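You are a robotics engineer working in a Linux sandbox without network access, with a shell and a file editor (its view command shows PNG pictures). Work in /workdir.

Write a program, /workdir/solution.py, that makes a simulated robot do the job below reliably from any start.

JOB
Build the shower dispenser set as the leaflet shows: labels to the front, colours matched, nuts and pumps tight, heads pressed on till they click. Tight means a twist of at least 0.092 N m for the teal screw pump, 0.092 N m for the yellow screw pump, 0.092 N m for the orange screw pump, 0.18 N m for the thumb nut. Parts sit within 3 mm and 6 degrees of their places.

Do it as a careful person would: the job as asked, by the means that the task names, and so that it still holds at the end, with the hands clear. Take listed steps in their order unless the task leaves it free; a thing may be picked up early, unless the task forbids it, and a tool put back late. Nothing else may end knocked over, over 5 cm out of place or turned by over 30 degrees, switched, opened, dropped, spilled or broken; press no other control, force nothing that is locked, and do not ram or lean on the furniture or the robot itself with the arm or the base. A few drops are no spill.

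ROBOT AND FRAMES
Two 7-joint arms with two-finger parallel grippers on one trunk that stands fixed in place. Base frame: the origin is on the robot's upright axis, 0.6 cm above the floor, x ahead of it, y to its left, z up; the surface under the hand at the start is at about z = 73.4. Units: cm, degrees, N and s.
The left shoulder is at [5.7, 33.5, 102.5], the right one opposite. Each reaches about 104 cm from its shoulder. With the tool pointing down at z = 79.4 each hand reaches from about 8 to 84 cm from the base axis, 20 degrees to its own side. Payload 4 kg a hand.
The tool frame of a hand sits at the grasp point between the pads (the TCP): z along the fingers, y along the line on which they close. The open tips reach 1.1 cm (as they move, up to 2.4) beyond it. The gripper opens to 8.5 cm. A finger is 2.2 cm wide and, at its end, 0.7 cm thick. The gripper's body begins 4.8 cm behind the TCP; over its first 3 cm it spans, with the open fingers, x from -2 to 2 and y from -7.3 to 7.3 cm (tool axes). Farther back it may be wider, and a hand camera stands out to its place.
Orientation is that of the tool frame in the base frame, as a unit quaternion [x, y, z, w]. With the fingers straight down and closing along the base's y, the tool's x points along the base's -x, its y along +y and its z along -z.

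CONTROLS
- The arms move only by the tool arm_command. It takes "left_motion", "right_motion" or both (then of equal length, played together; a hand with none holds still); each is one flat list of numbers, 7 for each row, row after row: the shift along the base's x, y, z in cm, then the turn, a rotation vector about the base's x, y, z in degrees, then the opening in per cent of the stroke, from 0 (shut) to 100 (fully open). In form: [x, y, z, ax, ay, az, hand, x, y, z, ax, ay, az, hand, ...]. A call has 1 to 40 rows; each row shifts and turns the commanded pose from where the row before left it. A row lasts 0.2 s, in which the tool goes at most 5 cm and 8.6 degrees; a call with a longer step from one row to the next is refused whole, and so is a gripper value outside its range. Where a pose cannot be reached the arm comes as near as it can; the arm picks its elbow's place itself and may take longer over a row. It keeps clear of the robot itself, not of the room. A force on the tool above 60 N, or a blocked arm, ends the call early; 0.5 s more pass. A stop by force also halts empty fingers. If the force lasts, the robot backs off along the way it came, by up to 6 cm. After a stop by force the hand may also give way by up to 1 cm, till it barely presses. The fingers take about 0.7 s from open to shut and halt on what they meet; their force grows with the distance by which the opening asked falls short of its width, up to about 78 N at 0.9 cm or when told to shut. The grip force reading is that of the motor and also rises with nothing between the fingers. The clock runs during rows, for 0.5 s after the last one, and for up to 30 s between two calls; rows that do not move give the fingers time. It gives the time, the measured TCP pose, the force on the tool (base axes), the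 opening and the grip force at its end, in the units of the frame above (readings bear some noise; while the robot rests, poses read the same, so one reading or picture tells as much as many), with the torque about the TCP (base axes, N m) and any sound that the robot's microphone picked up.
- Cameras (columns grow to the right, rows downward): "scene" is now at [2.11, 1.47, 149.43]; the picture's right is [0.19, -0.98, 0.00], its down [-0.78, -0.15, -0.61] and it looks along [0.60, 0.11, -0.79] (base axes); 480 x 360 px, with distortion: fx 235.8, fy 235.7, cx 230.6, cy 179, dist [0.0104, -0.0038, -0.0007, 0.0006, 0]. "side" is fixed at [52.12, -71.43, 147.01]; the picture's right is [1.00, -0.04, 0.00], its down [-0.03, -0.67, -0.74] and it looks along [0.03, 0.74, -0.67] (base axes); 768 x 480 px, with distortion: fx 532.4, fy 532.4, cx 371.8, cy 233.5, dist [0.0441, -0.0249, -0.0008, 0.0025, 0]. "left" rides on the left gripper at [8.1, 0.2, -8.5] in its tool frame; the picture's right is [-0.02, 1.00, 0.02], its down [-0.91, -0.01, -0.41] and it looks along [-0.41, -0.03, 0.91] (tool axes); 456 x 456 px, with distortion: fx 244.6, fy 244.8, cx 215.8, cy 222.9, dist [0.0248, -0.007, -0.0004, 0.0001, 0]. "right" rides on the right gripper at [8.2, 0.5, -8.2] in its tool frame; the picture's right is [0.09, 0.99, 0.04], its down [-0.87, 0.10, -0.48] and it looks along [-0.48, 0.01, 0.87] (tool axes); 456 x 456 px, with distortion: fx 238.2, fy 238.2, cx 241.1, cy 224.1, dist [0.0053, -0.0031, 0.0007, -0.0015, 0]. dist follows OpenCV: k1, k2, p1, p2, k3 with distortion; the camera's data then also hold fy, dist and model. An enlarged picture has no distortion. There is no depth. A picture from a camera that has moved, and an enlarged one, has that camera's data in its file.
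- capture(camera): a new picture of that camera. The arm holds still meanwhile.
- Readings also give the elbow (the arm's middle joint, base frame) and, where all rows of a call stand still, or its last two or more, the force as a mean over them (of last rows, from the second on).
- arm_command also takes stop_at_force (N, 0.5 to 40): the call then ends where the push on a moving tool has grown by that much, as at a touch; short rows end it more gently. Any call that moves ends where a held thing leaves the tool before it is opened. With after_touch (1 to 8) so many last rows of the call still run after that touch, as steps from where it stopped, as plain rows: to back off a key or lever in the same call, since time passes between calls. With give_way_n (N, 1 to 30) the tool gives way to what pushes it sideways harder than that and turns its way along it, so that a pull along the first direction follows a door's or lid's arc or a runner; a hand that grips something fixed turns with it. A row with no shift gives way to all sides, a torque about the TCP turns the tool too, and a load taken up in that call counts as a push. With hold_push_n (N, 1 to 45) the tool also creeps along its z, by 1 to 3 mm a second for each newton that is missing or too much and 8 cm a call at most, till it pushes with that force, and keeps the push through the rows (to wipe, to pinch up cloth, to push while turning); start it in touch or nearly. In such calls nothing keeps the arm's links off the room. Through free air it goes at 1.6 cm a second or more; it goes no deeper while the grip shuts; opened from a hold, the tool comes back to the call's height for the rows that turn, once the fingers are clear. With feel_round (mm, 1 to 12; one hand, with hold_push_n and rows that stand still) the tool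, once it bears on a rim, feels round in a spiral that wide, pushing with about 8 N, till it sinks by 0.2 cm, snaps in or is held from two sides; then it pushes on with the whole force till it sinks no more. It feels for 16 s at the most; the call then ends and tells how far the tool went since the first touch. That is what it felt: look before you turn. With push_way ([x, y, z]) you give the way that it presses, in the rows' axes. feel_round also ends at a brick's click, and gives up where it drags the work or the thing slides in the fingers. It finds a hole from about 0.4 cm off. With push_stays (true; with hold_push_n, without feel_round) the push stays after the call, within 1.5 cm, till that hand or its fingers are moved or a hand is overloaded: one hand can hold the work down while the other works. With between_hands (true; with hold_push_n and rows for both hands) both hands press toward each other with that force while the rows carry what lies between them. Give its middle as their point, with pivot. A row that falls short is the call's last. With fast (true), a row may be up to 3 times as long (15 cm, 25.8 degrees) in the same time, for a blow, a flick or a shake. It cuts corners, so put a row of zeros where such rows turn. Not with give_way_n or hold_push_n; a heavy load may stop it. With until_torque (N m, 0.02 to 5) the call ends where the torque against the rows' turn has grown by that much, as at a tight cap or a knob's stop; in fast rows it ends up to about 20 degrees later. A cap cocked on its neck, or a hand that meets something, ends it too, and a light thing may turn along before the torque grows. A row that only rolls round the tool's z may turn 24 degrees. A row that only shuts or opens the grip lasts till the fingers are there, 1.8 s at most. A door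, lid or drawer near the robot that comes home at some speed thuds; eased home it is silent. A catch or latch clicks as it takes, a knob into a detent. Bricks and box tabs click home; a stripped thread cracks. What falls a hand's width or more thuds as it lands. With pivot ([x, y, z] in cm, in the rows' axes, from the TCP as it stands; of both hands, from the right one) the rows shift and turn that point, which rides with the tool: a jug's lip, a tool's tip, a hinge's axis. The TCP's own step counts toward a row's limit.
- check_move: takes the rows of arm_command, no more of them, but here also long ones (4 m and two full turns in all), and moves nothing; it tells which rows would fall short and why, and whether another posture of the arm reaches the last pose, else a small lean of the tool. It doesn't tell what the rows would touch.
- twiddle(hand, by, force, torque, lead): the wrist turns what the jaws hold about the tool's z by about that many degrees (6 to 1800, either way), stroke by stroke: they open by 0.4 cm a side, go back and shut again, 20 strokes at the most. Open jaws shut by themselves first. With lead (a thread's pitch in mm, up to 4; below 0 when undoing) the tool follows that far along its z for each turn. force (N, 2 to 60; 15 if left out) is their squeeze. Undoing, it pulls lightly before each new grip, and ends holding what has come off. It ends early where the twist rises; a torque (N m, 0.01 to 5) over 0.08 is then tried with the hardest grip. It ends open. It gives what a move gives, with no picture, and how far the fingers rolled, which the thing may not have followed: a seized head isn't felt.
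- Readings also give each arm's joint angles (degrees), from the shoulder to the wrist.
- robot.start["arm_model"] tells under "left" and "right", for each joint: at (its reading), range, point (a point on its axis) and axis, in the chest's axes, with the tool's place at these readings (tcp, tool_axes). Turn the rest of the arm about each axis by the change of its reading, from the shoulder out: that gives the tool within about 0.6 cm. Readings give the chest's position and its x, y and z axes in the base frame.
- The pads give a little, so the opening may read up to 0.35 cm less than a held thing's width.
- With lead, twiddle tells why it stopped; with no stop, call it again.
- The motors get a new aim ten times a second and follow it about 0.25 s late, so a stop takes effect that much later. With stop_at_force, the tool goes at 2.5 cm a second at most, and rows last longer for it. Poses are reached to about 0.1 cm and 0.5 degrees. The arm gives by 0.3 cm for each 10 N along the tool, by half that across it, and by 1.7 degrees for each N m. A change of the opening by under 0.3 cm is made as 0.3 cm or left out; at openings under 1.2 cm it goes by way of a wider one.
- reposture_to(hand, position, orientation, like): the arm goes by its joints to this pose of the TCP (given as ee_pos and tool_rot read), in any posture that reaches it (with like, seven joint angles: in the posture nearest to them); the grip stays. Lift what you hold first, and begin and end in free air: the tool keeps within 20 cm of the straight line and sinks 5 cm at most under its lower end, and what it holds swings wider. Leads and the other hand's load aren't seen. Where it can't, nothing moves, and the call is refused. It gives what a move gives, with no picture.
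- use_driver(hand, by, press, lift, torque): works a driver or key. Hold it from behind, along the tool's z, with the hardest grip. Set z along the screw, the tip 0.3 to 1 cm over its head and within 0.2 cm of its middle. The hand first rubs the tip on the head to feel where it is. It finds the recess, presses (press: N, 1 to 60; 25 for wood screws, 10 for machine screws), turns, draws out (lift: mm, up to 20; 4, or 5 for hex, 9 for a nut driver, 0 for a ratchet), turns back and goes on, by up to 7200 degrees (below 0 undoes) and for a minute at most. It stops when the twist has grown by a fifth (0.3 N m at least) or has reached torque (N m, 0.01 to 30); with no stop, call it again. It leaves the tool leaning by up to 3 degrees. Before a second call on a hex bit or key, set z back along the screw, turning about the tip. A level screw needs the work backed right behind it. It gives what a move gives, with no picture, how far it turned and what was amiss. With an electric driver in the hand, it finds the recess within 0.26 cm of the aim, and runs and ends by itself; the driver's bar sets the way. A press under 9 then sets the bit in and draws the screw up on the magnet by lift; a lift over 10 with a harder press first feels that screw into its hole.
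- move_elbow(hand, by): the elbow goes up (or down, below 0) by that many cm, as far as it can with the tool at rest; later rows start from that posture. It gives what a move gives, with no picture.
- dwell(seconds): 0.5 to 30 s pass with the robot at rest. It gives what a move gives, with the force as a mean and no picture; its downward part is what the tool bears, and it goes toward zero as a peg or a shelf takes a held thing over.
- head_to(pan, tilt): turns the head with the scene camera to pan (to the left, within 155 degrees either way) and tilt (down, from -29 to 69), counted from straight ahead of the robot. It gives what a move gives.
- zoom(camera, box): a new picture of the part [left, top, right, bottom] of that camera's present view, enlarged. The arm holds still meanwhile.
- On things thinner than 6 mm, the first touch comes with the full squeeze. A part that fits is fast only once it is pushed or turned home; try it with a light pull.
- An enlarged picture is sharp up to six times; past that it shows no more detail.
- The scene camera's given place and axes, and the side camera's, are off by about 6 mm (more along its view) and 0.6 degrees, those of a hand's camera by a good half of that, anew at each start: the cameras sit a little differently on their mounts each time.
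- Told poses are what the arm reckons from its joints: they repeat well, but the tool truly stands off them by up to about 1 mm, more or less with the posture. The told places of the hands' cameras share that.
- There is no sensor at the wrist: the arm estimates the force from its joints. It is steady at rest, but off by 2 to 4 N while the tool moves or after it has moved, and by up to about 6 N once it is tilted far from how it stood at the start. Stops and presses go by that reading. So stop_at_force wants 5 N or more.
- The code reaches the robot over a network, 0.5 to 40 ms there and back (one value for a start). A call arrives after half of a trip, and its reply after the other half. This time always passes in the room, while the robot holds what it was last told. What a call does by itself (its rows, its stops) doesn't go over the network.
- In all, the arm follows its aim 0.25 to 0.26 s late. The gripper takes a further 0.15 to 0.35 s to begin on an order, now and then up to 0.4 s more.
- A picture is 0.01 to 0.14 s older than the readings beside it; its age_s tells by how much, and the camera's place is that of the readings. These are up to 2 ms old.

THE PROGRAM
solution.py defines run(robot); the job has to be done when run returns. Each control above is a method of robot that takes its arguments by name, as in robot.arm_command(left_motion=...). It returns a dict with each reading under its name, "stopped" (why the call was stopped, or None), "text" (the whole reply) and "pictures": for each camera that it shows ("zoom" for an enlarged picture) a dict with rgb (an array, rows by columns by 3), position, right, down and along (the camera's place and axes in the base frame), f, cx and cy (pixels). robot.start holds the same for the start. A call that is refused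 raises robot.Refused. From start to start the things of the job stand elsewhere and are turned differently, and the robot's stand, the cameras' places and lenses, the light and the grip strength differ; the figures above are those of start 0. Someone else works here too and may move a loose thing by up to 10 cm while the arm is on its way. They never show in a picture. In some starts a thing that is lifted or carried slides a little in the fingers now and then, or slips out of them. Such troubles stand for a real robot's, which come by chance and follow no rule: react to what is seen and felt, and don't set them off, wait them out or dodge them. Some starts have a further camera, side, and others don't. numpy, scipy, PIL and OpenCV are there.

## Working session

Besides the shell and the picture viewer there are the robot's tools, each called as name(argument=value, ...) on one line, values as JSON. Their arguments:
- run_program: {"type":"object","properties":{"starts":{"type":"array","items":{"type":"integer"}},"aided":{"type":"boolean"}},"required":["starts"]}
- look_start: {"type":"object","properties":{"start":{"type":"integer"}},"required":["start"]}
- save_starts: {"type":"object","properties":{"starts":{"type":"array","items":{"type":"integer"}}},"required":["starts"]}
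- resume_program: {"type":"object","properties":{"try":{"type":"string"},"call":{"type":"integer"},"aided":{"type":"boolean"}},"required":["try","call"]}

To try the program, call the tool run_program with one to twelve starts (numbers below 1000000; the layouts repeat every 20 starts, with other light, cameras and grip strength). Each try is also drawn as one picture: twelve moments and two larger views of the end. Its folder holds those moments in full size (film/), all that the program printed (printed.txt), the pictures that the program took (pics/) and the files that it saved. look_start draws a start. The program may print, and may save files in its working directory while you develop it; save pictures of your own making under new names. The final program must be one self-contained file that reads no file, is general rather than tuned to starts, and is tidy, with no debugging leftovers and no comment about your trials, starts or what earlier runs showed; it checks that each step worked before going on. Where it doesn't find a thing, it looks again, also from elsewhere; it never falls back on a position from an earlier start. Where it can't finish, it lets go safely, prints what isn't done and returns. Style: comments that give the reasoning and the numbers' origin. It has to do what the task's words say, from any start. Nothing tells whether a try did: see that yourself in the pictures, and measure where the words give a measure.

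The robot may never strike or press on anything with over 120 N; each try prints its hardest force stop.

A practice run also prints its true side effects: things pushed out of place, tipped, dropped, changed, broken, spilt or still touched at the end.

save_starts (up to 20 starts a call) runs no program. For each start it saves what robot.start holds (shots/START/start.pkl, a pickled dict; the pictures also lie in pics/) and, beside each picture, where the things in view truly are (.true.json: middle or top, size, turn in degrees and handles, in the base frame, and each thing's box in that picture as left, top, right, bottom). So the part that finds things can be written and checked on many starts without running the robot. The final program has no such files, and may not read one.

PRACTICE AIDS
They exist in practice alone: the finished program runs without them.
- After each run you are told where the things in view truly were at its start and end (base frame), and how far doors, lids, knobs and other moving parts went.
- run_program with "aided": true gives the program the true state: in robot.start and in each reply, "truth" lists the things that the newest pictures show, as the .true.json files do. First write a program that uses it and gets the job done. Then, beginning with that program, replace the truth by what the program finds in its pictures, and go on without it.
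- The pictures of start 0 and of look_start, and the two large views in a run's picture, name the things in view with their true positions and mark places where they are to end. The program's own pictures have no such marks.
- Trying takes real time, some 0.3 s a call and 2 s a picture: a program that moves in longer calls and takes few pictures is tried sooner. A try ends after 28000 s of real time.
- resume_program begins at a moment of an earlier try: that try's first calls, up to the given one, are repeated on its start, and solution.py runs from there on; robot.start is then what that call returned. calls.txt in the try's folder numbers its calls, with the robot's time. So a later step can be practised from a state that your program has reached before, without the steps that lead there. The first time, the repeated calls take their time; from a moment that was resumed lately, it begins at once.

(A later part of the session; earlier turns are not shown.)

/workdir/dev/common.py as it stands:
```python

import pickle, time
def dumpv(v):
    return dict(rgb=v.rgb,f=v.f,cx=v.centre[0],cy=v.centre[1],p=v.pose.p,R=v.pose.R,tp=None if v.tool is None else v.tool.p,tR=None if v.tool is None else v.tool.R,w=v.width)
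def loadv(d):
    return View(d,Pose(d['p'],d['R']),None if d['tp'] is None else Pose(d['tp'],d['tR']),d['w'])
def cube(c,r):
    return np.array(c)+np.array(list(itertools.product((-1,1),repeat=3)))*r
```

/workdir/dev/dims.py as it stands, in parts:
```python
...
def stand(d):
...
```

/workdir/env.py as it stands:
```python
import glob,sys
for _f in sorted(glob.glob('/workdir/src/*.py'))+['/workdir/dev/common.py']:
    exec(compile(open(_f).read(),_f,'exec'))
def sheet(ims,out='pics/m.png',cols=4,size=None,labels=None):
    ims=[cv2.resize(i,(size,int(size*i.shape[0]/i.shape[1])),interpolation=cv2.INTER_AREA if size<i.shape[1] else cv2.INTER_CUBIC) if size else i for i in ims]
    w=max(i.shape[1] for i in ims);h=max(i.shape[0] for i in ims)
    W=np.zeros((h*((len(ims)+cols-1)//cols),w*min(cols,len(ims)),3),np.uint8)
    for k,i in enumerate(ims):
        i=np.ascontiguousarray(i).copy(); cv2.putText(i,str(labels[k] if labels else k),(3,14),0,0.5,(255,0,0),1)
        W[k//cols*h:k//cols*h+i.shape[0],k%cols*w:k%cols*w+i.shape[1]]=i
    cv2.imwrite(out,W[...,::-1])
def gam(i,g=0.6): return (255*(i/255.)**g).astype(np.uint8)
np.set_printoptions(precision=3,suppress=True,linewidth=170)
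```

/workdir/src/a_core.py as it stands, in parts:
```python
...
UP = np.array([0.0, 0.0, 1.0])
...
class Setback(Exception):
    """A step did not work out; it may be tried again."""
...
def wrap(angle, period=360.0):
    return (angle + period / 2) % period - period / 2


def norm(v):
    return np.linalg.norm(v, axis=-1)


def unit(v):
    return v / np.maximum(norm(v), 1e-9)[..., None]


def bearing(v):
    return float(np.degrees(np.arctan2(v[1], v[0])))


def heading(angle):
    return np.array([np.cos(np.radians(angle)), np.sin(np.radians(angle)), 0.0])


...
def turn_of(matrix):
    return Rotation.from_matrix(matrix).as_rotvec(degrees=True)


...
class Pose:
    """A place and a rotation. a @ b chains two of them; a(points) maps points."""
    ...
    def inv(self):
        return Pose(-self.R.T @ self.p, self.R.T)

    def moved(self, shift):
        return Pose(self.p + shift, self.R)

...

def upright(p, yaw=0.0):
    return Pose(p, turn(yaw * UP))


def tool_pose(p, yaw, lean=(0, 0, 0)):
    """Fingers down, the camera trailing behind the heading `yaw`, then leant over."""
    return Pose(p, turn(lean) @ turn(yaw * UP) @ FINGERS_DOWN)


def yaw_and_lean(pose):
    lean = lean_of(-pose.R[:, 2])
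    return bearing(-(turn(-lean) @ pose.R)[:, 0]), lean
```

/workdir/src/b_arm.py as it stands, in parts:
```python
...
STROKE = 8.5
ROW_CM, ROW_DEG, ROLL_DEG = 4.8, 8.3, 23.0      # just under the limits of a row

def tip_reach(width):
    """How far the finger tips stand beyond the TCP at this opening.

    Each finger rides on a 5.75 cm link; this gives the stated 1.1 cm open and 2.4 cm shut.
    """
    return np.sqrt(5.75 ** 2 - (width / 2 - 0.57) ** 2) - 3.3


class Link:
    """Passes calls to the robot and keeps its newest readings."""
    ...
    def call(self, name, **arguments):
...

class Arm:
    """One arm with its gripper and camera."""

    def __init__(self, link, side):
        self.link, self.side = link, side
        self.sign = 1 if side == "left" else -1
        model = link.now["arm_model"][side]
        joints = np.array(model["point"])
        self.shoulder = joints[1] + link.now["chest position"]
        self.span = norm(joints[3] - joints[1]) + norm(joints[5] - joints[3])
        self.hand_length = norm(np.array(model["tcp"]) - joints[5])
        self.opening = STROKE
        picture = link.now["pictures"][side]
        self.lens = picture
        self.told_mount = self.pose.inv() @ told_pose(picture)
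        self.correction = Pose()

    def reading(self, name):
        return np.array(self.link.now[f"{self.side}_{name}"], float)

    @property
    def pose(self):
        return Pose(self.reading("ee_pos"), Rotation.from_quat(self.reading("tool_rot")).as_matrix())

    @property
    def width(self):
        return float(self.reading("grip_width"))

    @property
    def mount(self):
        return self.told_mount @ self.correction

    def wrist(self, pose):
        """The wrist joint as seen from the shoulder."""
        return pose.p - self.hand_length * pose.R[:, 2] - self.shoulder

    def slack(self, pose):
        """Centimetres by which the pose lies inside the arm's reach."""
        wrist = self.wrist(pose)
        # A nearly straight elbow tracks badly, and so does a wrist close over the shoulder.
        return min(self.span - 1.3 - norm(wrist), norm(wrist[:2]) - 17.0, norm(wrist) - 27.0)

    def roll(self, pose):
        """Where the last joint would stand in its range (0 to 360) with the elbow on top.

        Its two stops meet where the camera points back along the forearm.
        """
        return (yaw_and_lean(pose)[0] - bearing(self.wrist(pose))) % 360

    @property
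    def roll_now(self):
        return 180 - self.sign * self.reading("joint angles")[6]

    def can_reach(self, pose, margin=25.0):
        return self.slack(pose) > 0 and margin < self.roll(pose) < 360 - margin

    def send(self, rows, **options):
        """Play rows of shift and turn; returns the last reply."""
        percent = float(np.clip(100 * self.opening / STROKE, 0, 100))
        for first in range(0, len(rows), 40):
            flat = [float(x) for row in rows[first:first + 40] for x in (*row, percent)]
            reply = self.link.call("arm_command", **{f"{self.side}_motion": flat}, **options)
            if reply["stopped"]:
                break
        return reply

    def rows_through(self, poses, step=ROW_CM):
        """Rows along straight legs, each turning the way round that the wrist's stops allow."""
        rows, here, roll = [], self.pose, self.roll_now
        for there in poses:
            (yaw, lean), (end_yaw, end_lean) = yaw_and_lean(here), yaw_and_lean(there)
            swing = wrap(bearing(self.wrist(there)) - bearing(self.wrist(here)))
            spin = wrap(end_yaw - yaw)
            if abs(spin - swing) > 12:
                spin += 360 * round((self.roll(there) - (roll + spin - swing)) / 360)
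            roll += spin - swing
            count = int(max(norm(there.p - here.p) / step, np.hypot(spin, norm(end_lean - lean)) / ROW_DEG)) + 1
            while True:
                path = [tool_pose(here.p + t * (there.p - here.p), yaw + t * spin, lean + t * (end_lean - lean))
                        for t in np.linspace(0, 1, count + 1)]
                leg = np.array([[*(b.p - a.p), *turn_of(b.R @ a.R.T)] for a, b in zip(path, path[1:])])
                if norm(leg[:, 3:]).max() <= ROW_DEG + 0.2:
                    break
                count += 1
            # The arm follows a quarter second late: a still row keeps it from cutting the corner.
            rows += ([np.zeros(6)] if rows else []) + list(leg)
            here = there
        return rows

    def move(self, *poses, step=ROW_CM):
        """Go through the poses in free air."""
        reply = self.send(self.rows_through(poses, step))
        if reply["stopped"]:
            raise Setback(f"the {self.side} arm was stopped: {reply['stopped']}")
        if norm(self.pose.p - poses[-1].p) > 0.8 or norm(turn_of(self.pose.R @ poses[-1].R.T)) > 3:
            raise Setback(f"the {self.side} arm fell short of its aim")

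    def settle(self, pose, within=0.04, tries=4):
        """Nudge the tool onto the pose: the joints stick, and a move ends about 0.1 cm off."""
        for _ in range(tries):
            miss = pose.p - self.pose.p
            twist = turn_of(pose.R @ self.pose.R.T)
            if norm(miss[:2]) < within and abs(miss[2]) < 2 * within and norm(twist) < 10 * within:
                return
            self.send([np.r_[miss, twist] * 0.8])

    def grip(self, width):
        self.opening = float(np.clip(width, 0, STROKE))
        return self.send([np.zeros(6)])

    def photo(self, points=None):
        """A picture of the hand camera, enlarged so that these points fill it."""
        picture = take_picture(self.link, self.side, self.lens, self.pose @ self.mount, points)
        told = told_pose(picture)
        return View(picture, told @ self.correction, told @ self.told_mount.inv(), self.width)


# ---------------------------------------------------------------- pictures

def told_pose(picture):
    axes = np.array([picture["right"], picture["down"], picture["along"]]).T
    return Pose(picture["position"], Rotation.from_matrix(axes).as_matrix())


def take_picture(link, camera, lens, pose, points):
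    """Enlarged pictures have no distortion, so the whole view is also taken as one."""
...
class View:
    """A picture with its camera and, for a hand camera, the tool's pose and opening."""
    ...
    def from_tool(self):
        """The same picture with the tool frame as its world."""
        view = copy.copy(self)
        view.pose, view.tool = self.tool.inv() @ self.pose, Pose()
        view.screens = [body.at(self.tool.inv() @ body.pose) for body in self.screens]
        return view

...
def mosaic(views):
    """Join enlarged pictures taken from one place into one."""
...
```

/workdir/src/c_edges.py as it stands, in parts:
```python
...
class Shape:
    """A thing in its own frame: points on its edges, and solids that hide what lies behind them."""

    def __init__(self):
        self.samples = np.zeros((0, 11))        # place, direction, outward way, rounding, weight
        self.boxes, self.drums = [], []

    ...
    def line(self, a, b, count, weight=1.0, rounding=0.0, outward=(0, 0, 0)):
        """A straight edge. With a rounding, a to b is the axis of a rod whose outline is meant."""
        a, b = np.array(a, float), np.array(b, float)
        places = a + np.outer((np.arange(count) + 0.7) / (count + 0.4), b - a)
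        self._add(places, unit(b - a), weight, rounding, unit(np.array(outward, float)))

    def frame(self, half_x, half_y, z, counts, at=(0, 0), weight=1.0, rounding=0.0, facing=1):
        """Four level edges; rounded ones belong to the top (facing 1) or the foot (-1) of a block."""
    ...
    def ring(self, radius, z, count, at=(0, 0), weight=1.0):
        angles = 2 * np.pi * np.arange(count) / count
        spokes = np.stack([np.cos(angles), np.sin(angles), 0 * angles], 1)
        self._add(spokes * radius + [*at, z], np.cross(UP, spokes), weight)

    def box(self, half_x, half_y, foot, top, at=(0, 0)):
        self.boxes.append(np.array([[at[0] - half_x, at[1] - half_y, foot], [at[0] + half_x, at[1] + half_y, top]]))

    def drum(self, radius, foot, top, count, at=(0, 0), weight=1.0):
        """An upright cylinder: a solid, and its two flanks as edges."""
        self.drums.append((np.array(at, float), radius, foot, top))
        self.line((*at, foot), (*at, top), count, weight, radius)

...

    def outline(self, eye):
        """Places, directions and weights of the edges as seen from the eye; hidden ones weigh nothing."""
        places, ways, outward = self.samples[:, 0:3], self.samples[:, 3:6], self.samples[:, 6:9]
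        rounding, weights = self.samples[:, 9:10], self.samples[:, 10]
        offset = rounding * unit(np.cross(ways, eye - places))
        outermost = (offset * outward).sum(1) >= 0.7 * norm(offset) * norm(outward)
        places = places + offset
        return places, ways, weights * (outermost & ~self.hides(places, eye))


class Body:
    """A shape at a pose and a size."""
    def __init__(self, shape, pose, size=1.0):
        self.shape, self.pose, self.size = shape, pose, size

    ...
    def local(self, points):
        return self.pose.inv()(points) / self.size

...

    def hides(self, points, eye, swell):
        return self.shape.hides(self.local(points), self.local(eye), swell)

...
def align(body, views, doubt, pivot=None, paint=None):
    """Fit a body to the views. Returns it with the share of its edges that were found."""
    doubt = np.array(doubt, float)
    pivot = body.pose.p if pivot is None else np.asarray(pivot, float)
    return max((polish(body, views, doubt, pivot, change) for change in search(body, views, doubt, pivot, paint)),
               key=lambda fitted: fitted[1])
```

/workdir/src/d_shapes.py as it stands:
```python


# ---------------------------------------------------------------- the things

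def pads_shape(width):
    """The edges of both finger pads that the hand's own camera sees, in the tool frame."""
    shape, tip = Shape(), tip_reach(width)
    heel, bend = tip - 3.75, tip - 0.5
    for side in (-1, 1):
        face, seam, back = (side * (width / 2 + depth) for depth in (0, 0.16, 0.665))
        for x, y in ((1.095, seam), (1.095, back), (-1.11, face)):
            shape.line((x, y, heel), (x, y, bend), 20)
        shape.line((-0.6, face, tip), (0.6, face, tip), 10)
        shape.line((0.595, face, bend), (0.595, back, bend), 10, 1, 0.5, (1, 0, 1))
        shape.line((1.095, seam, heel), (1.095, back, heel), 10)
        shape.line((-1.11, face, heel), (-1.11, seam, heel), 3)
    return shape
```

```bash
cd /workdir && cat >> src/d_shapes.py <<'E'

@functools.cache
def hand_balls(width):
    """Balls (rows of centre and radius) that cover the fingers, their links, the wrist and the camera."""
    tip, half = tip_reach(width), width / 2
    rods = [((0, 0, -11), (0, 0, -14), 4.2), ((0, 0, -17), (0, 0, -31), 5.0),
            ((8.3, 0, -10), (7, 0, -13), 3.0), ((6, -2.5, -18), (6, 2.5, -18), 3.0)]
    for side in (-1, 1):
        rods.append(((0, side * (half + 0.55), tip - 1.4), (0, side * (half + 0.85), tip - 3.6), 0.62))
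        for x in (-0.75, 0, 0.75):
            rods.append(((x, side * (half + 0.33), tip - 0.4), (x, side * (half + 0.33), tip - 3.6), 0.35))
        for x in (-0.8, 0.8):
            knuckle = (x, side * (half + 2.3), tip - 5.2)
            rods += [((x, side * (half + 1), tip - 4.8), knuckle, 0.9), (knuckle, (x, side * 5.8, -8), 0.9)]
    return np.array([[*centre, radius] for a, b, radius in rods
                     for centre in np.linspace(a, b, int(norm(np.subtract(a, b)) / radius / 1.3) + 2)])


def hand_shape(width):
    """What the gripper hides from a camera, in the tool frame."""
    shape, tip = Shape(), tip_reach(width)
    shape.box(2.0, 7.3, -8.0, tip - 5.5)
    shape.box(3.7, 4.2, -31.0, -7.5)
    for side in (-1, 1):
        shape.box(1.1, 0.34, tip - 3.8, tip, (0, side * (width / 2 + 0.33)))
        shape.box(0.8, 0.75, tip - 3.8, tip - 0.5, (0, side * (width / 2 + 0.75)))
        shape.box(1.9, 1.7, tip - 6.0, tip - 3.8, (0, side * (width / 2 + 1.7)))
    return shape


# The parts' measures (cm) were taken from close pictures of a set whose stand is 25.14 cm long.
# Sets differ by one common factor, which is fitted on the stand. Each frame has its origin in
# the middle of the part's foot, and the front toward -y.
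PLATE = 0.98                # top of the stand's plate: floor of the pockets and of the dish's frame
DISH_Y, ROW_Y = -2.906, 2.81
PITCH, POST_X = 6.19, 11.026
DISH_FLOOR = 0.38
BAR_SEAT, BAR_THICK, STUD_TOP = 9.96, 0.5, 11.5
NECK_TOP = 10.81
RACK_TOP = 9.87
STEM_TOP, TUBE = 3.29, 8.5


def walls(shape, half_x, half_y, thick, top, at=(0, 0)):
    """Four walls round a hollow with these inner half sides."""
    for side in (-1, 1):
        shape.box(half_x + thick, thick / 2, 0, top, (at[0], at[1] + side * (half_y + thick / 2)))
        shape.box(thick / 2, half_y + thick, 0, top, (at[0] + side * (half_x + thick / 2), at[1]))


def lattice(xs, ys, zs):
    return np.array(list(itertools.product(xs, ys, zs)), float)


def stand_shape():
    shape = Shape(lattice(np.linspace(-11.5, 11.5, 9), (-5, -2.5, 1.5, 5), [PLATE]))
    shape.frame(12.57, 5.894, PLATE, (40, 24), rounding=0.19)
    shape.frame(12.57, 5.894, 0, (20, 12), rounding=0.19, facing=-1, weight=0.5)
    shape.box(12.47, 5.8, 0.05, PLATE - 0.04)
    shape.frame(8.8, 2.205, 1.17, (20, 8), (0, DISH_Y), 0.4)
    shape.frame(9.08, 2.485, 1.35, (20, 8), (0, DISH_Y), 0.4)
    walls(shape, 8.8, 2.205, 0.28, 1.17, (0, DISH_Y))
    for x in (-PITCH, 0, PITCH):
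        shape.frame(2.576, 2.576, 3.49, (8, 8), (x, ROW_Y), 0.6)
        shape.frame(2.278, 2.278, 3.336, (8, 8), (x, ROW_Y), 0.4)
        walls(shape, 2.278, 2.278, 0.298, 3.336, (x, ROW_Y))
    for x in (-POST_X, POST_X):
        shape.drum(0.573, PLATE, BAR_SEAT, 20, (x, ROW_Y))
        shape.ring(0.573, BAR_SEAT, 16, (x, ROW_Y))
        shape.drum(0.293, BAR_SEAT, STUD_TOP - 0.1, 6, (x, ROW_Y))
        shape.ring(0.19, STUD_TOP, 8, (x, ROW_Y))
    return shape


def dish_shape():
    shape = Shape(lattice(np.linspace(-8, 8, 9), (-1.4, 0, 1.4), [0.9]))
    shape.frame(8.703, 2.131, 1.37, (40, 16))
    shape.frame(8.41, 1.835, 1.27, (40, 16), weight=0.7)
    shape.frame(8.675, 2.1, 0.03, (30, 12), weight=0.5)
    shape.frame(8.41, 1.835, DISH_FLOOR, (30, 12), weight=0.4)
    walls(shape, 8.41, 1.835, 0.28, 1.27)
    shape.box(8.41, 1.835, 0, DISH_FLOOR)
    return shape


def grid_shape():
    shape = Shape(lattice(np.linspace(-7.8, 7.8, 9), (-1.248, 0, 1.248), [1.3]))
    for y in (-1.248, 0, 1.248):
        shape.frame(8.29, 0.47, 1.33, (30, 6), (0, y))
        shape.frame(8.29, 0.47, 0.42, (20, 4), (0, y), 0.4)
        shape.box(8.29, 0.47, 0.42, 1.33, (0, y))
    for x in (-6.73, 6.73):
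        shape.frame(0.56, 1.77, 0.02, (4, 8), (x, 0), 0.5)
        shape.box(0.56, 1.77, 0, 0.42, (x, 0))
    return shape


def bar_shape():
    shape = Shape(lattice((-11.8, -9.5, -8.3, -3.1, 3.1, 8.3, 9.5, 11.8), (-1.3, 0, 1.3), [BAR_THICK]))
    shape.frame(12.266, 1.92, BAR_THICK, (50, 14))
    shape.frame(12.266, 1.92, 0, (40, 10), weight=0.5)
    shape.box(12.266, 1.92, 0, BAR_THICK)
    for x in (-PITCH, 0, PITCH):
        shape.ring(1.252, BAR_THICK, 30, (x, 0))
    for x in (-POST_X, POST_X):
        shape.ring(0.358, BAR_THICK, 16, (x, 0))
    return shape


def flask_shape():
    shape = Shape(lattice((-1.6, 1.6), (-1.6, 1.6), (1, 3, 5, 7, 8.5)))
    half, rounding, shoulder = 2.2, 0.66, 8.98
    flat = half - rounding
    shape.frame(half, half, shoulder, (12, 12), rounding=rounding)
    shape.frame(half, half, 0, (8, 8), rounding=rounding, facing=-1, weight=0.4)
    for x, y in itertools.product((-flat, flat), repeat=2):
        shape.line((x, y, rounding), (x, y, shoulder - rounding), 20, 1, rounding, (x, y, 0))
    shape.box(half, flat, rounding, shoulder - rounding)
    shape.box(flat, half, rounding, shoulder - rounding)
    shape.box(flat, flat, 0, shoulder)
    shape.drum(1.165, shoulder, NECK_TOP, 8)
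    shape.ring(1.128, NECK_TOP, 24)
    shape.ring(0.912, NECK_TOP, 24)
    for z in (2.93, 7.78):
        shape.line((-1.55, -2.21, z), (1.55, -2.21, z), 6, 0.6)
    for x in (-1.55, 1.55):
        shape.line((x, -2.21, 2.93), (x, -2.21, 7.78), 8, 0.6)
    return shape


def nut_shape():
    shape = Shape(lattice((-0.55, 0.55), (-0.55, 0.55), (0.3, 1.1)))
    shape.drum(1.18, 0, 1.16, 6)
    for z, weight in ((1.16, 1.0), (0, 0.5)):
        shape.ring(1.2, z, 48, weight=weight)
        shape.ring(0.396, z, 24, weight=weight)
    return shape


def pump_shape():
    shape = Shape(lattice((-0.8, 0.8), (-0.8, 0.8), (0.4, 1.3)))
    shape.drum(1.43, 0, 1.54, 8)
    shape.drum(1.252, 1.54, 1.74, 0)
    shape.ring(1.43, 0, 48, weight=0.6)
    shape.ring(1.43, 1.54, 48)
    shape.ring(1.252, 1.74, 48, weight=0.4)
    shape.drum(0.39, 1.74, STEM_TOP - 0.1, 10)
    shape.ring(0.39, 1.74, 16)
    shape.ring(0.39, STEM_TOP - 0.1, 16, weight=0.6)
    shape.drum(0.22, -TUBE, 0, 12, weight=0.4)
    return shape


def head_shape():
    shape = Shape(np.vstack([lattice((-0.55, 0.55), (-0.55, 0.55), (0.4, 1.6)), lattice([0], (-1.7, -2.3, -2.9), [1.4])]))
    shape.drum(1.053, 0, 1.70, 8)
    shape.drum(0.917, 1.70, 1.83, 0)
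    shape.ring(1.053, 0, 40, weight=0.5)
    shape.ring(1.053, 1.70, 40)
    shape.ring(0.917, 1.83, 40, weight=0.4)
    for x, z in itertools.product((-1, 1), repeat=2):
        shape.line((0.238 * x, -1.2, 1.37 + 0.153 * z), (0.238 * x, -3.15, 1.37 + 0.153 * z), 14, 1, 0.12, (x, 0, z))
    for z in (-1, 1):
        shape.line((-0.238, -3.15, 1.37 + 0.153 * z), (0.238, -3.15, 1.37 + 0.153 * z), 5, 1, 0.12, (0, -1, z))
    shape.box(0.33, 1.11, 1.125, 1.615, (0, -2.11))
    return shape


def rack_shape():
    shape = Shape(lattice((-8.5, -3.1, 3.1, 8.5), (-1.5, 0, 1.5), [RACK_TOP]))
    for half_y, foot, top in ((3.33, 0, 0.97), (2.1, 9.16, RACK_TOP)):
        shape.frame(9.19, half_y, top, (30, 10))
        shape.frame(9.19, half_y, foot, (20, 6), weight=0.5)
        shape.box(9.19, half_y, foot, top)
    for x in (-1, 1):
        shape.box(0.49, 2.1, 0, RACK_TOP, (8.7 * x, 0))
        for y in (-2.1, 2.1):
            shape.line((9.19 * x, y, 1), (9.19 * x, y, 9.2), 12)
            shape.line((8.21 * x, y, 1), (8.21 * x, y, 9.2), 12)
    return shape
E
python - <<'E'
import re
p='/workdir/src/c_edges.py'; s=open(p).read()
s=s.replace('''    def __init__(self):
        self.samples''','''    def __init__(self, core=None):
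        self.core = core                        # points that show the thing's own colour
        self.samples''')
s=s.replace('''    def outline(self, eye):''','''    def distance(self, points):
        """From each point to the nearest solid, below 0 inside one."""
        beyond = [np.maximum(low - points, points - high) for low, high in self.boxes]
        beyond += [np.stack([norm(points[:, :2] - at) - radius, foot - points[:, 2], points[:, 2] - top], 1)
                   for at, radius, foot, top in self.drums]
        beyond = np.array(beyond)
        return (norm(np.maximum(beyond, 0)) + np.minimum(beyond.max(2), 0)).min(0)

    @functools.cached_property
    def corners(self):
        """The corners of the box round all solids."""
        ends = np.vstack(self.boxes + [[[*(at - radius), foot], [*(at + radius), top]] for at, radius, foot, top in self.drums])
        return np.array(list(itertools.product(*zip(ends.min(0), ends.max(0)))))

    def outline(self, eye):''')
s=s.replace('''    def hides(self, points, eye, swell):
        return self.shape''','''    @property
    def corners(self):
        return self(self.shape.corners)

    def distance(self, points):
        return self.shape.distance(self.local(points)) * self.size

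    def hides(self, points, eye, swell):
        return self.shape''')
open(p,'w').write(s)
E
cat > t8.py <<'E'
from env import *
ims=[]
for s in range(10):
    d=pickle.load(open(f'runs/008_start{s}/cap.pkl','rb'))
    for side in ('left','right'):
        res=[]
        for k in (0,2):
            V=[loadv(x).from_tool() for x in d['fing'][side][k:k+2]]
            b,q=align(Body(pads_shape(V[0].width),Pose()),V,[.8]*6+[0])
            res.append((b,q))
        print(s,side,'q %.2f %.2f'%(res[0][1],res[1][1]),res[0][0].pose.p,turn_of(res[0][0].pose.R),'diff',res[0][0].pose.p-res[1][0].pose.p,turn_of(res[0][0].pose.R@res[1][0].pose.R.T))
    ims.append(mosaic([loadv(x) for x in d['over']]).rgb)
sheet(ims[:6],cols=2,size=1000)
E
python t8.py
```

```text
0 left q 0.89 0.91 [ 0.63  -0.141 -0.385] [-0.385 -0.101  0.114] diff [0.002 0.003 0.003] [0.04  0.075 0.076]
0 right q 0.81 0.85 [ 0.343 -0.45  -0.18 ] [-0.586  0.059  0.223] diff [ 0.003 -0.002 -0.   ] [-0.061  0.025 -0.092]
1 left q 0.81 0.84 [-0.385  0.013  0.223] [ 0.14  -0.324 -0.171] diff [-0.001 -0.001 -0.004] [ 0.001 -0.059 -0.023]
1 right q 0.87 0.90 [ 0.418 -0.16  -0.317] [ 0.422  0.075 -0.342] diff [-0.     0.    -0.003] [-0.023 -0.051 -0.023]
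2 left q 0.86 0.91 [ 0.024 -0.282 -0.381] [ 0.237 -0.058  0.022] diff [0.002 0.008 0.002] [0.093 0.079 0.169]
2 right q 0.91 0.96 [ 0.312 -0.177  0.233] [ 0.289 -0.012  0.1  ] diff [-0.002  0.    -0.002] [-0.004 -0.077 -0.001]
3 left q 0.86 0.88 [-0.05   0.139 -0.34 ] [-0.288 -0.299  0.444] diff [-0.    -0.001 -0.007] [ 0.034 -0.117  0.019]
3 right q 0.90 0.91 [ 0.143 -0.074  0.213] [ 0.201 -0.237  0.318] diff [-0.001  0.003 -0.001] [-0.006 -0.044 -0.003]
4 left q 0.90 0.92 [ 0.345 -0.169 -0.452] [ 0.23   0.111 -0.121] diff [0.003 0.003 0.004] [0.054 0.11  0.109]
4 right q 0.89 0.95 [ 0.256 -0.093  0.085] [-0.266 -0.08  -0.547] diff [-0.001 -0.001 -0.002] [-0.011 -0.056 -0.012]
5 left q 0.87 0.89 [-0.212  0.037  0.531] [ 0.177  0.02  -0.342] diff [-0.001 -0.004 -0.003] [ 0.024 -0.064  0.018]
5 right q 0.90 0.93 [ 0.159 -0.503 -0.124] [ 0.073  0.149 -0.009] diff [-0.001 -0.001 -0.002] [ 0.002 -0.059 -0.005]
6 left q 0.88 0.92 [-0.096 -0.334 -0.351] [-0.161 -0.303  0.183] diff [ 0.001  0.001 -0.001] [ 0.027 -0.006  0.051]
6 right q 0.91 0.93 [ 0.21   0.    -0.355] [-0.125 -0.234  0.093] diff [-0.001 -0.002 -0.001] [-0.004 -0.035 -0.018]
7 left q 0.86 0.90 [ 0.2   -0.261 -0.24 ] [0.215 0.038 0.109] diff [ 0.     0.002 -0.006] [-0.01  -0.086  0.001]
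7 right q 0.89 0.93 [-0.047 -0.009 -0.164] [ 0.078  0.198 -0.275] diff [-0.001  0.002 -0.003] [-0.    -0.061  0.017]
8 left q 0.86 0.89 [ 0.213 -0.212 -0.009] [ 0.111 -0.139 -0.109] diff [ 0.     0.001 -0.002] [ 0.022 -0.037  0.03 ]
8 right q 0.88 0.90 [ 0.012 -0.418  0.468] [ 0.086  0.236 -0.085] diff [-0.003 -0.    -0.001] [ 0.004 -0.079  0.003]
9 left q 0.92 0.92 [-0.058 -0.232  0.19 ] [ 0.016 -0.242  0.11 ] diff [-0.001  0.    -0.002] [ 0.007 -0.047  0.007]
9 right q 0.92 0.94 [-0.247 -0.291  0.118] [-0.031 -0.125 -0.279] diff [-0.001  0.002 -0.001] [-0.011 -0.032  0.003]
```

View /workdir/pics/m.png

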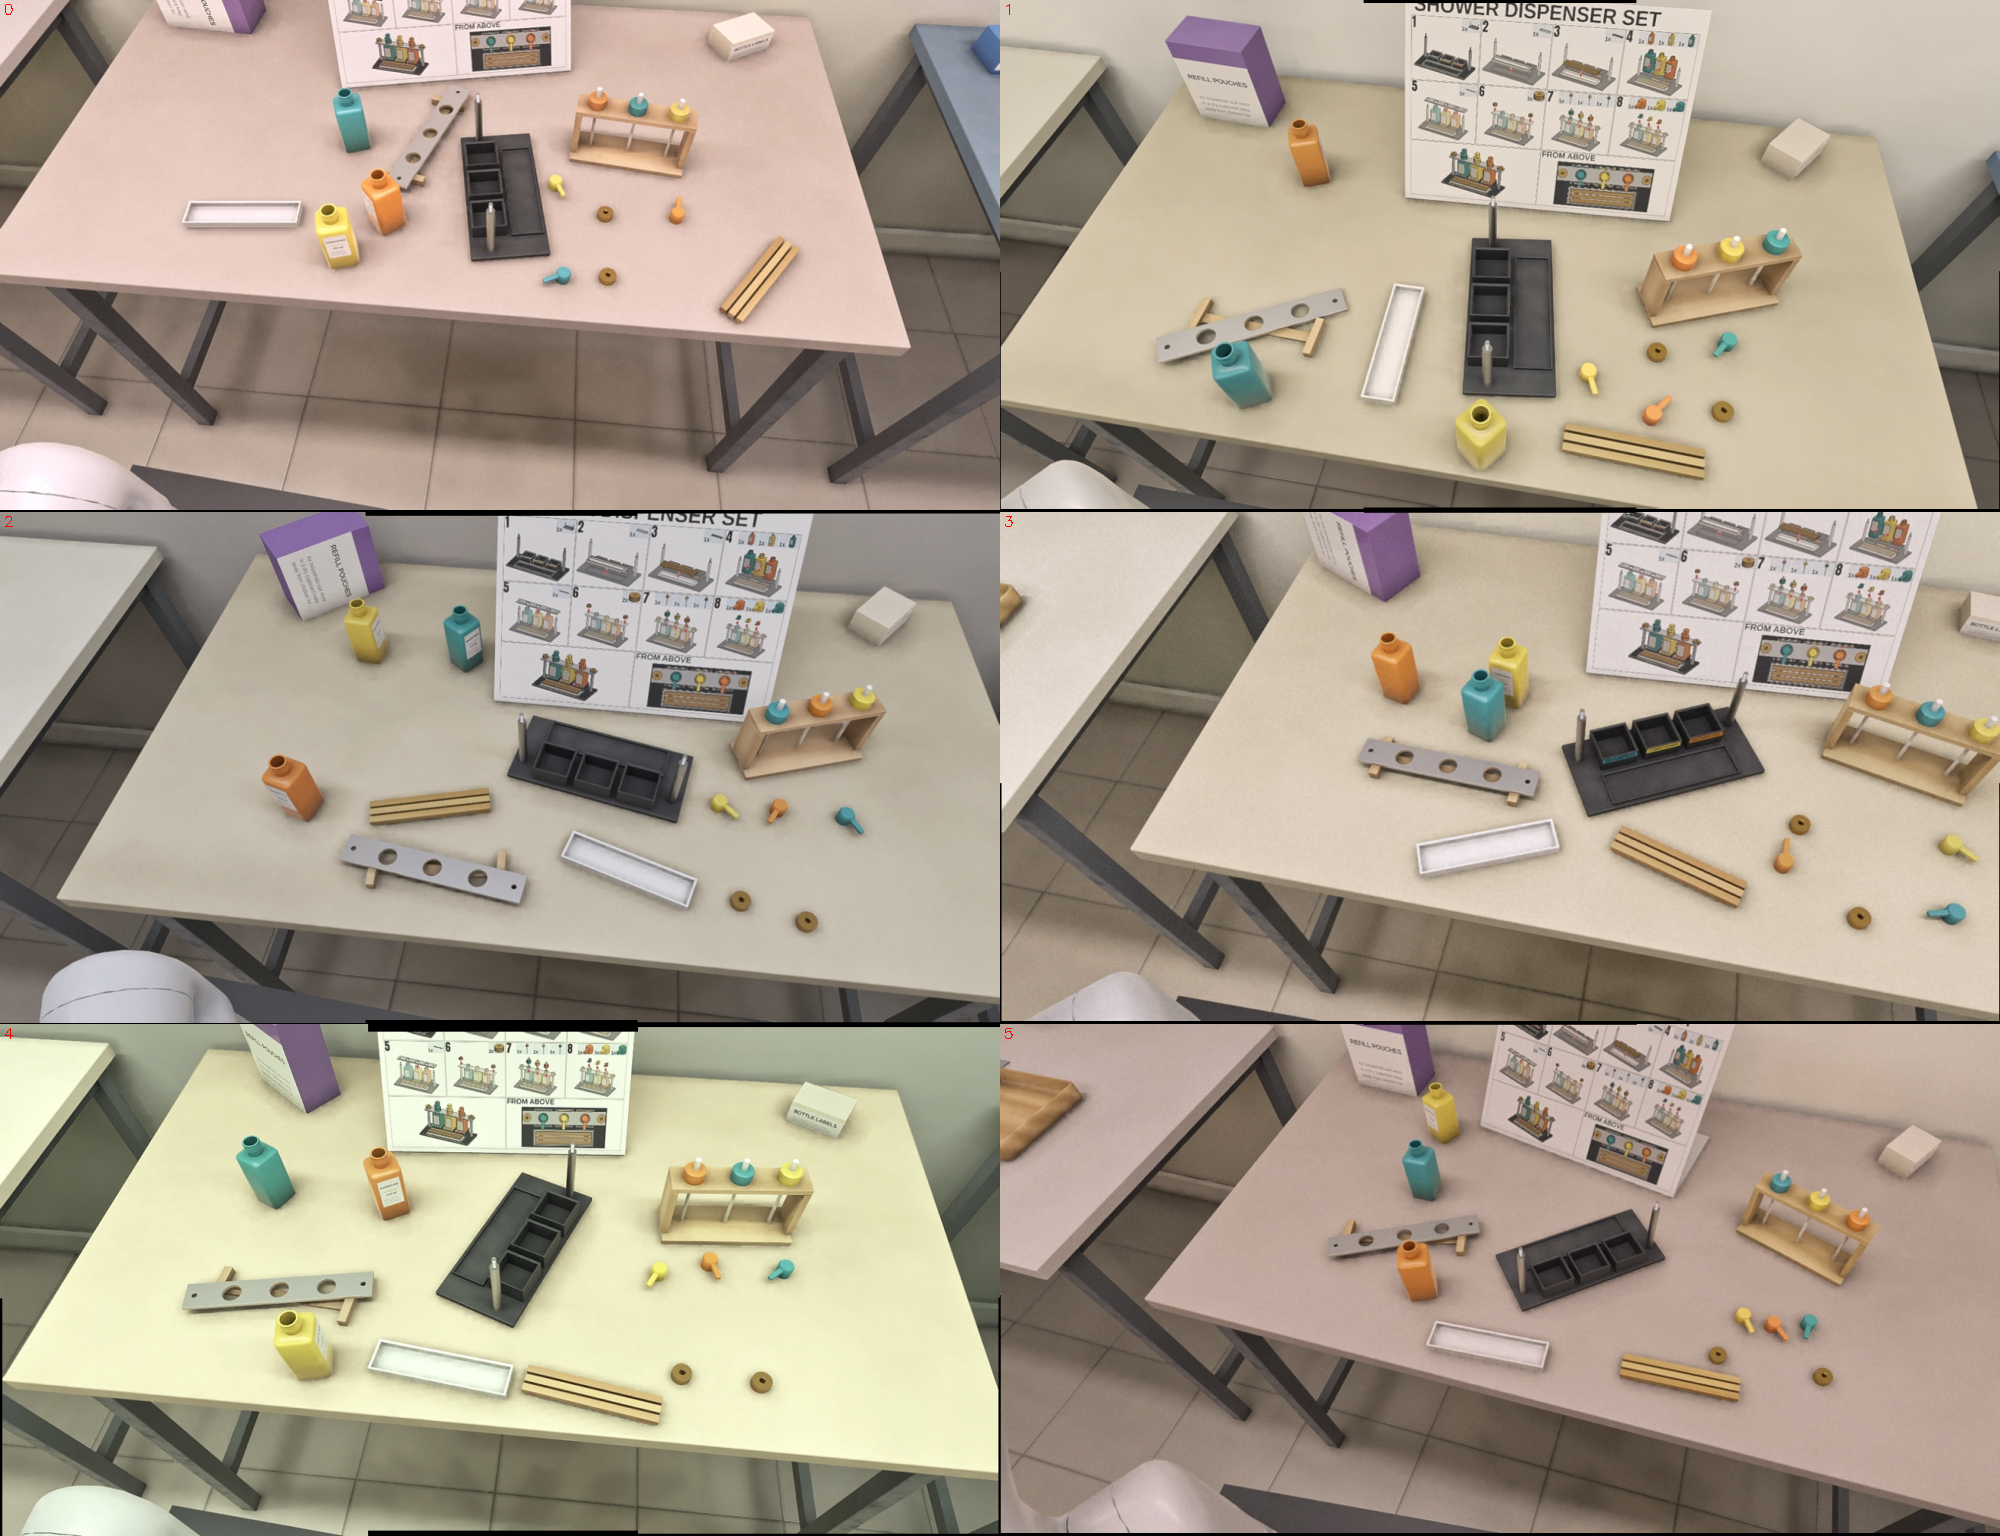

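```bash
cd /workdir && python - <<'E'
p='/workdir/src/b_arm.py'; s=open(p).read()
a=s.index('class Arm:'); b=s.index('# ---------------------------------------------------------------- pictures')
s=s[:a]+'''class Arm:
    """One arm with its gripper and camera."""

    def __init__(self, link, side):
        self.link, self.side = link, side
        self.sign = 1 if side == "left" else -1
        model = link.now["arm_model"][side]
        joints = np.array(model["point"])
        self.shoulder = joints[1] + link.now["chest position"]
        self.upper, self.lower = norm(joints[3] - joints[1]), norm(joints[5] - joints[3])
        self.hand_length = norm(np.array(model["tcp"]) - joints[5])
        self.opening = STROKE
        self.lens = link.now["pictures"][side]
        self.told_mount = self.pose.inv() @ told_pose(self.lens)
        self.correction = Pose()
        self.rest = tool_pose([20, 68 * self.sign, 104], 120 * self.sign)      # out of the head camera's view
        self.load = None        # the body in the fingers, in the tool frame

    def reading(self, name):
        return np.array(self.link.now[f"{self.side}_{name}"], float)

    @property
    def pose(self):
        return Pose(self.reading("ee_pos"), Rotation.from_quat(self.reading("tool_rot")).as_matrix())

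    @property
    def width(self):
        return float(self.reading("grip_width"))

    @property
    def mount(self):
        return self.told_mount @ self.correction

    def wrist(self, pose):
        """The wrist joint as seen from the shoulder."""
        return pose.p - self.hand_length * pose.R[:, 2] - self.shoulder

    def slack(self, pose):
        """Centimetres by which the pose lies inside the arm's reach."""
        wrist = self.wrist(pose)
        # A nearly straight elbow tracks badly, and so does a wrist close over the shoulder.
        return min(self.upper + self.lower - 1.0 - norm(wrist), norm(wrist[:2]) - 16.0, norm(wrist) - 26.0)

    def drawn_in(self, pose):
        """The nearest pose at this height that is in reach."""
        inward = -heading(bearing(self.wrist(pose))) * np.sign(norm(self.wrist(pose)[:2]) - 40)
        return next((pose.moved(by * inward) for by in range(40) if self.slack(pose.moved(by * inward)) > 0), pose)

    def forearm(self, pose):
        """The forearm's direction in the tool frame, with the elbow on top."""
        wrist = self.wrist(pose)
        along = unit(wrist)
        cosine = np.clip((norm(wrist) ** 2 + self.lower ** 2 - self.upper ** 2) / (2 * norm(wrist) * self.lower), -1, 1)
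        return (cosine * along - np.sqrt(1 - cosine ** 2) * unit(UP - along[2] * along)) @ pose.R

    def roll(self, pose):
        """Where the last joint would stand in its range (0 to 360).

        Its two stops meet where the camera points back along the forearm.
        """
        return bearing(-self.forearm(pose)) % 360

    @property
    def roll_now(self):
        return 180 - self.sign * self.reading("joint angles")[6]

    def can_reach(self, pose, margin=25.0):
        if self.slack(pose) < 0:
            return False
        bend = np.degrees(np.arccos(np.clip(self.forearm(pose)[2], -1, 1)))
        return 12 < bend < 112 and margin < self.roll(pose) < 360 - margin

    def legs(self, poses, step=ROW_CM):
        """Straight legs through the poses, cut into rows; each turns the way that the wrist's stops allow."""
        here, roll = self.pose, self.roll_now
        for there in poses:
            (yaw, lean), (end_yaw, end_lean) = yaw_and_lean(here), yaw_and_lean(there)
            swing = wrap(bearing(self.wrist(there)) - bearing(self.wrist(here)))
            spin = wrap(end_yaw - yaw)
            if abs(spin - swing) > 12:
                spin += 360 * round((self.roll(there) - (roll + spin - swing)) / 360)
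            roll += spin - swing
            count = int(max(norm(there.p - here.p) / step, (abs(spin) + norm(end_lean - lean)) / ROW_DEG)) + 1
            yield [tool_pose(here.p + t * (there.p - here.p), yaw + t * spin, lean + t * (end_lean - lean))
                   for t in np.linspace(0, 1, count + 1)]
            here = there

    def rows_through(self, poses, step=ROW_CM):
        rows = []
        for leg in self.legs(poses, step):
            # The arm follows a quarter second late: a still row keeps it from cutting the corner.
            rows += [np.zeros(6)] + [step_between(a, b) for a, b in zip(leg, leg[1:])]
        return rows[1:]

    def send(self, rows, **options):
        """Play rows of shift and turn; returns the last reply."""
        percent = float(np.clip(100 * self.opening / STROKE, 0, 100))
        for first in range(0, len(rows), 40):
            flat = [float(x) for row in rows[first:first + 40] for x in (*row, percent)]
            reply = self.link.call("arm_command", **{f"{self.side}_motion": flat}, **options)
            if reply["stopped"]:
                break
        return reply

    def move(self, *poses, step=ROW_CM):
        """Go through the poses in free air."""
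        reply = self.send(self.rows_through(poses, step))
        if reply["stopped"]:
            raise Setback(f"the {self.side} arm was stopped: {reply['stopped']}")
        miss = step_between(self.pose, poses[-1])
        if norm(miss[:3]) > 0.8 or norm(miss[3:]) > 3:
            raise Setback(f"the {self.side} arm fell short of its aim")

    def feel_to(self, pose, step=0.3, force=7.0):
        """Go slowly to the pose, but stop at a touch. Returns whether the way was free."""
        step = max(step, norm(pose.p - self.pose.p) / 39)
        return not self.send(self.rows_through([pose], step), stop_at_force=force)["stopped"]

    def settle(self, pose, within=0.04, tries=4):
        """Nudge the tool onto the pose: the joints stick, and a move ends about 0.1 cm off."""
        for _ in range(tries):
            miss = step_between(self.pose, pose)
            if norm(miss[:2]) < within and abs(miss[2]) < 2 * within and norm(miss[3:]) < 10 * within:
                return
            self.send([miss * 0.8])

    def grip(self, width):
        self.opening = float(np.clip(width, 0, STROKE))
        return self.send([np.zeros(6)])

    def photo(self, points=None):
        """A picture of the hand camera, enlarged so that these points fill it."""
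        picture = take_picture(self.link, self.side, self.lens, self.pose @ self.mount, points)
        told = told_pose(picture)
        return View(picture, told @ self.correction, told @ self.told_mount.inv(), self.width)


'''+s[b:]
s=s.replace("ROW_CM, ROW_DEG, ROLL_DEG = 4.8, 8.3, 23.0","ROW_CM, ROW_DEG = 4.8, 8.3")
open(p,'w').write(s)
p='/workdir/src/a_core.py'; s=open(p).read()
s=s.replace('''def upright(''','''def step_between(a, b):
    """The shift and the turn that lead from one pose to another."""
    return np.r_[b.p - a.p, turn_of(b.R @ a.R.T)]


def upright(''')
open(p,'w').write(s)
E
cat > t9.py <<'E'
from env import *
class R: pass
for s in (0,1,2):
    r=R(); r.start=pickle.load(open(f'shots/{s}/start.pkl','rb'))
    l=Link(r)
    for side in ('left','right'):
        a=Arm(l,side)
        print(side,a.roll(a.pose),a.roll_now,(yaw_and_lean(a.pose)[0]-bearing(a.wrist(a.pose)))%360,a.reading('joint angles'),np.degrees(np.arccos(a.forearm(a.pose)[2])),a.roll(a.rest))
E
python t9.py; tail -5 runs/007_start15/calls.txt | cut -c1-300
```

```text
left 9.677313635342784 37.599999999999994 9.712954038289 [-32.6  31.6 -66.   91.9  29.6  75.9 142.4] 69.09997622165398 52.49847326934799
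right 331.80345419816183 320.5 331.80345419816183 [  0.2  20.4 -40.4  77.4  13.   86.9 140.5] 85.69560047938973 307.86112301832924
left 28.29537200498801 39.599999999999994 28.295372004988014 [  1.3  20.8 -38.   82.8  12.8  80.7 140.4] 79.58174351541324 52.081792067542814
right 354.7955838685737 320.6 354.79823691522466 [-36.5  40.3 -77.4  82.8  39.2  87.4 140.6] 75.4688604218211 307.51324657638617
left 20.608548009293866 46.80000000000001 20.61896357726035 [-31.9  25.7 -80.5  83.8  25.3  91.5 133.2] 85.99696620460278 52.48187698479455
right 329.4657784435022 322.3 329.4657784435022 [ 12.2  20.5 -27.   71.8   9.2  89.8 142.3] 89.22819243208407 308.044046827814
126 143.0 s zoom
127 143.0 s zoom
128 149.1 s arm_command
129 149.2 s zoom
130 149.2 s zoom
```

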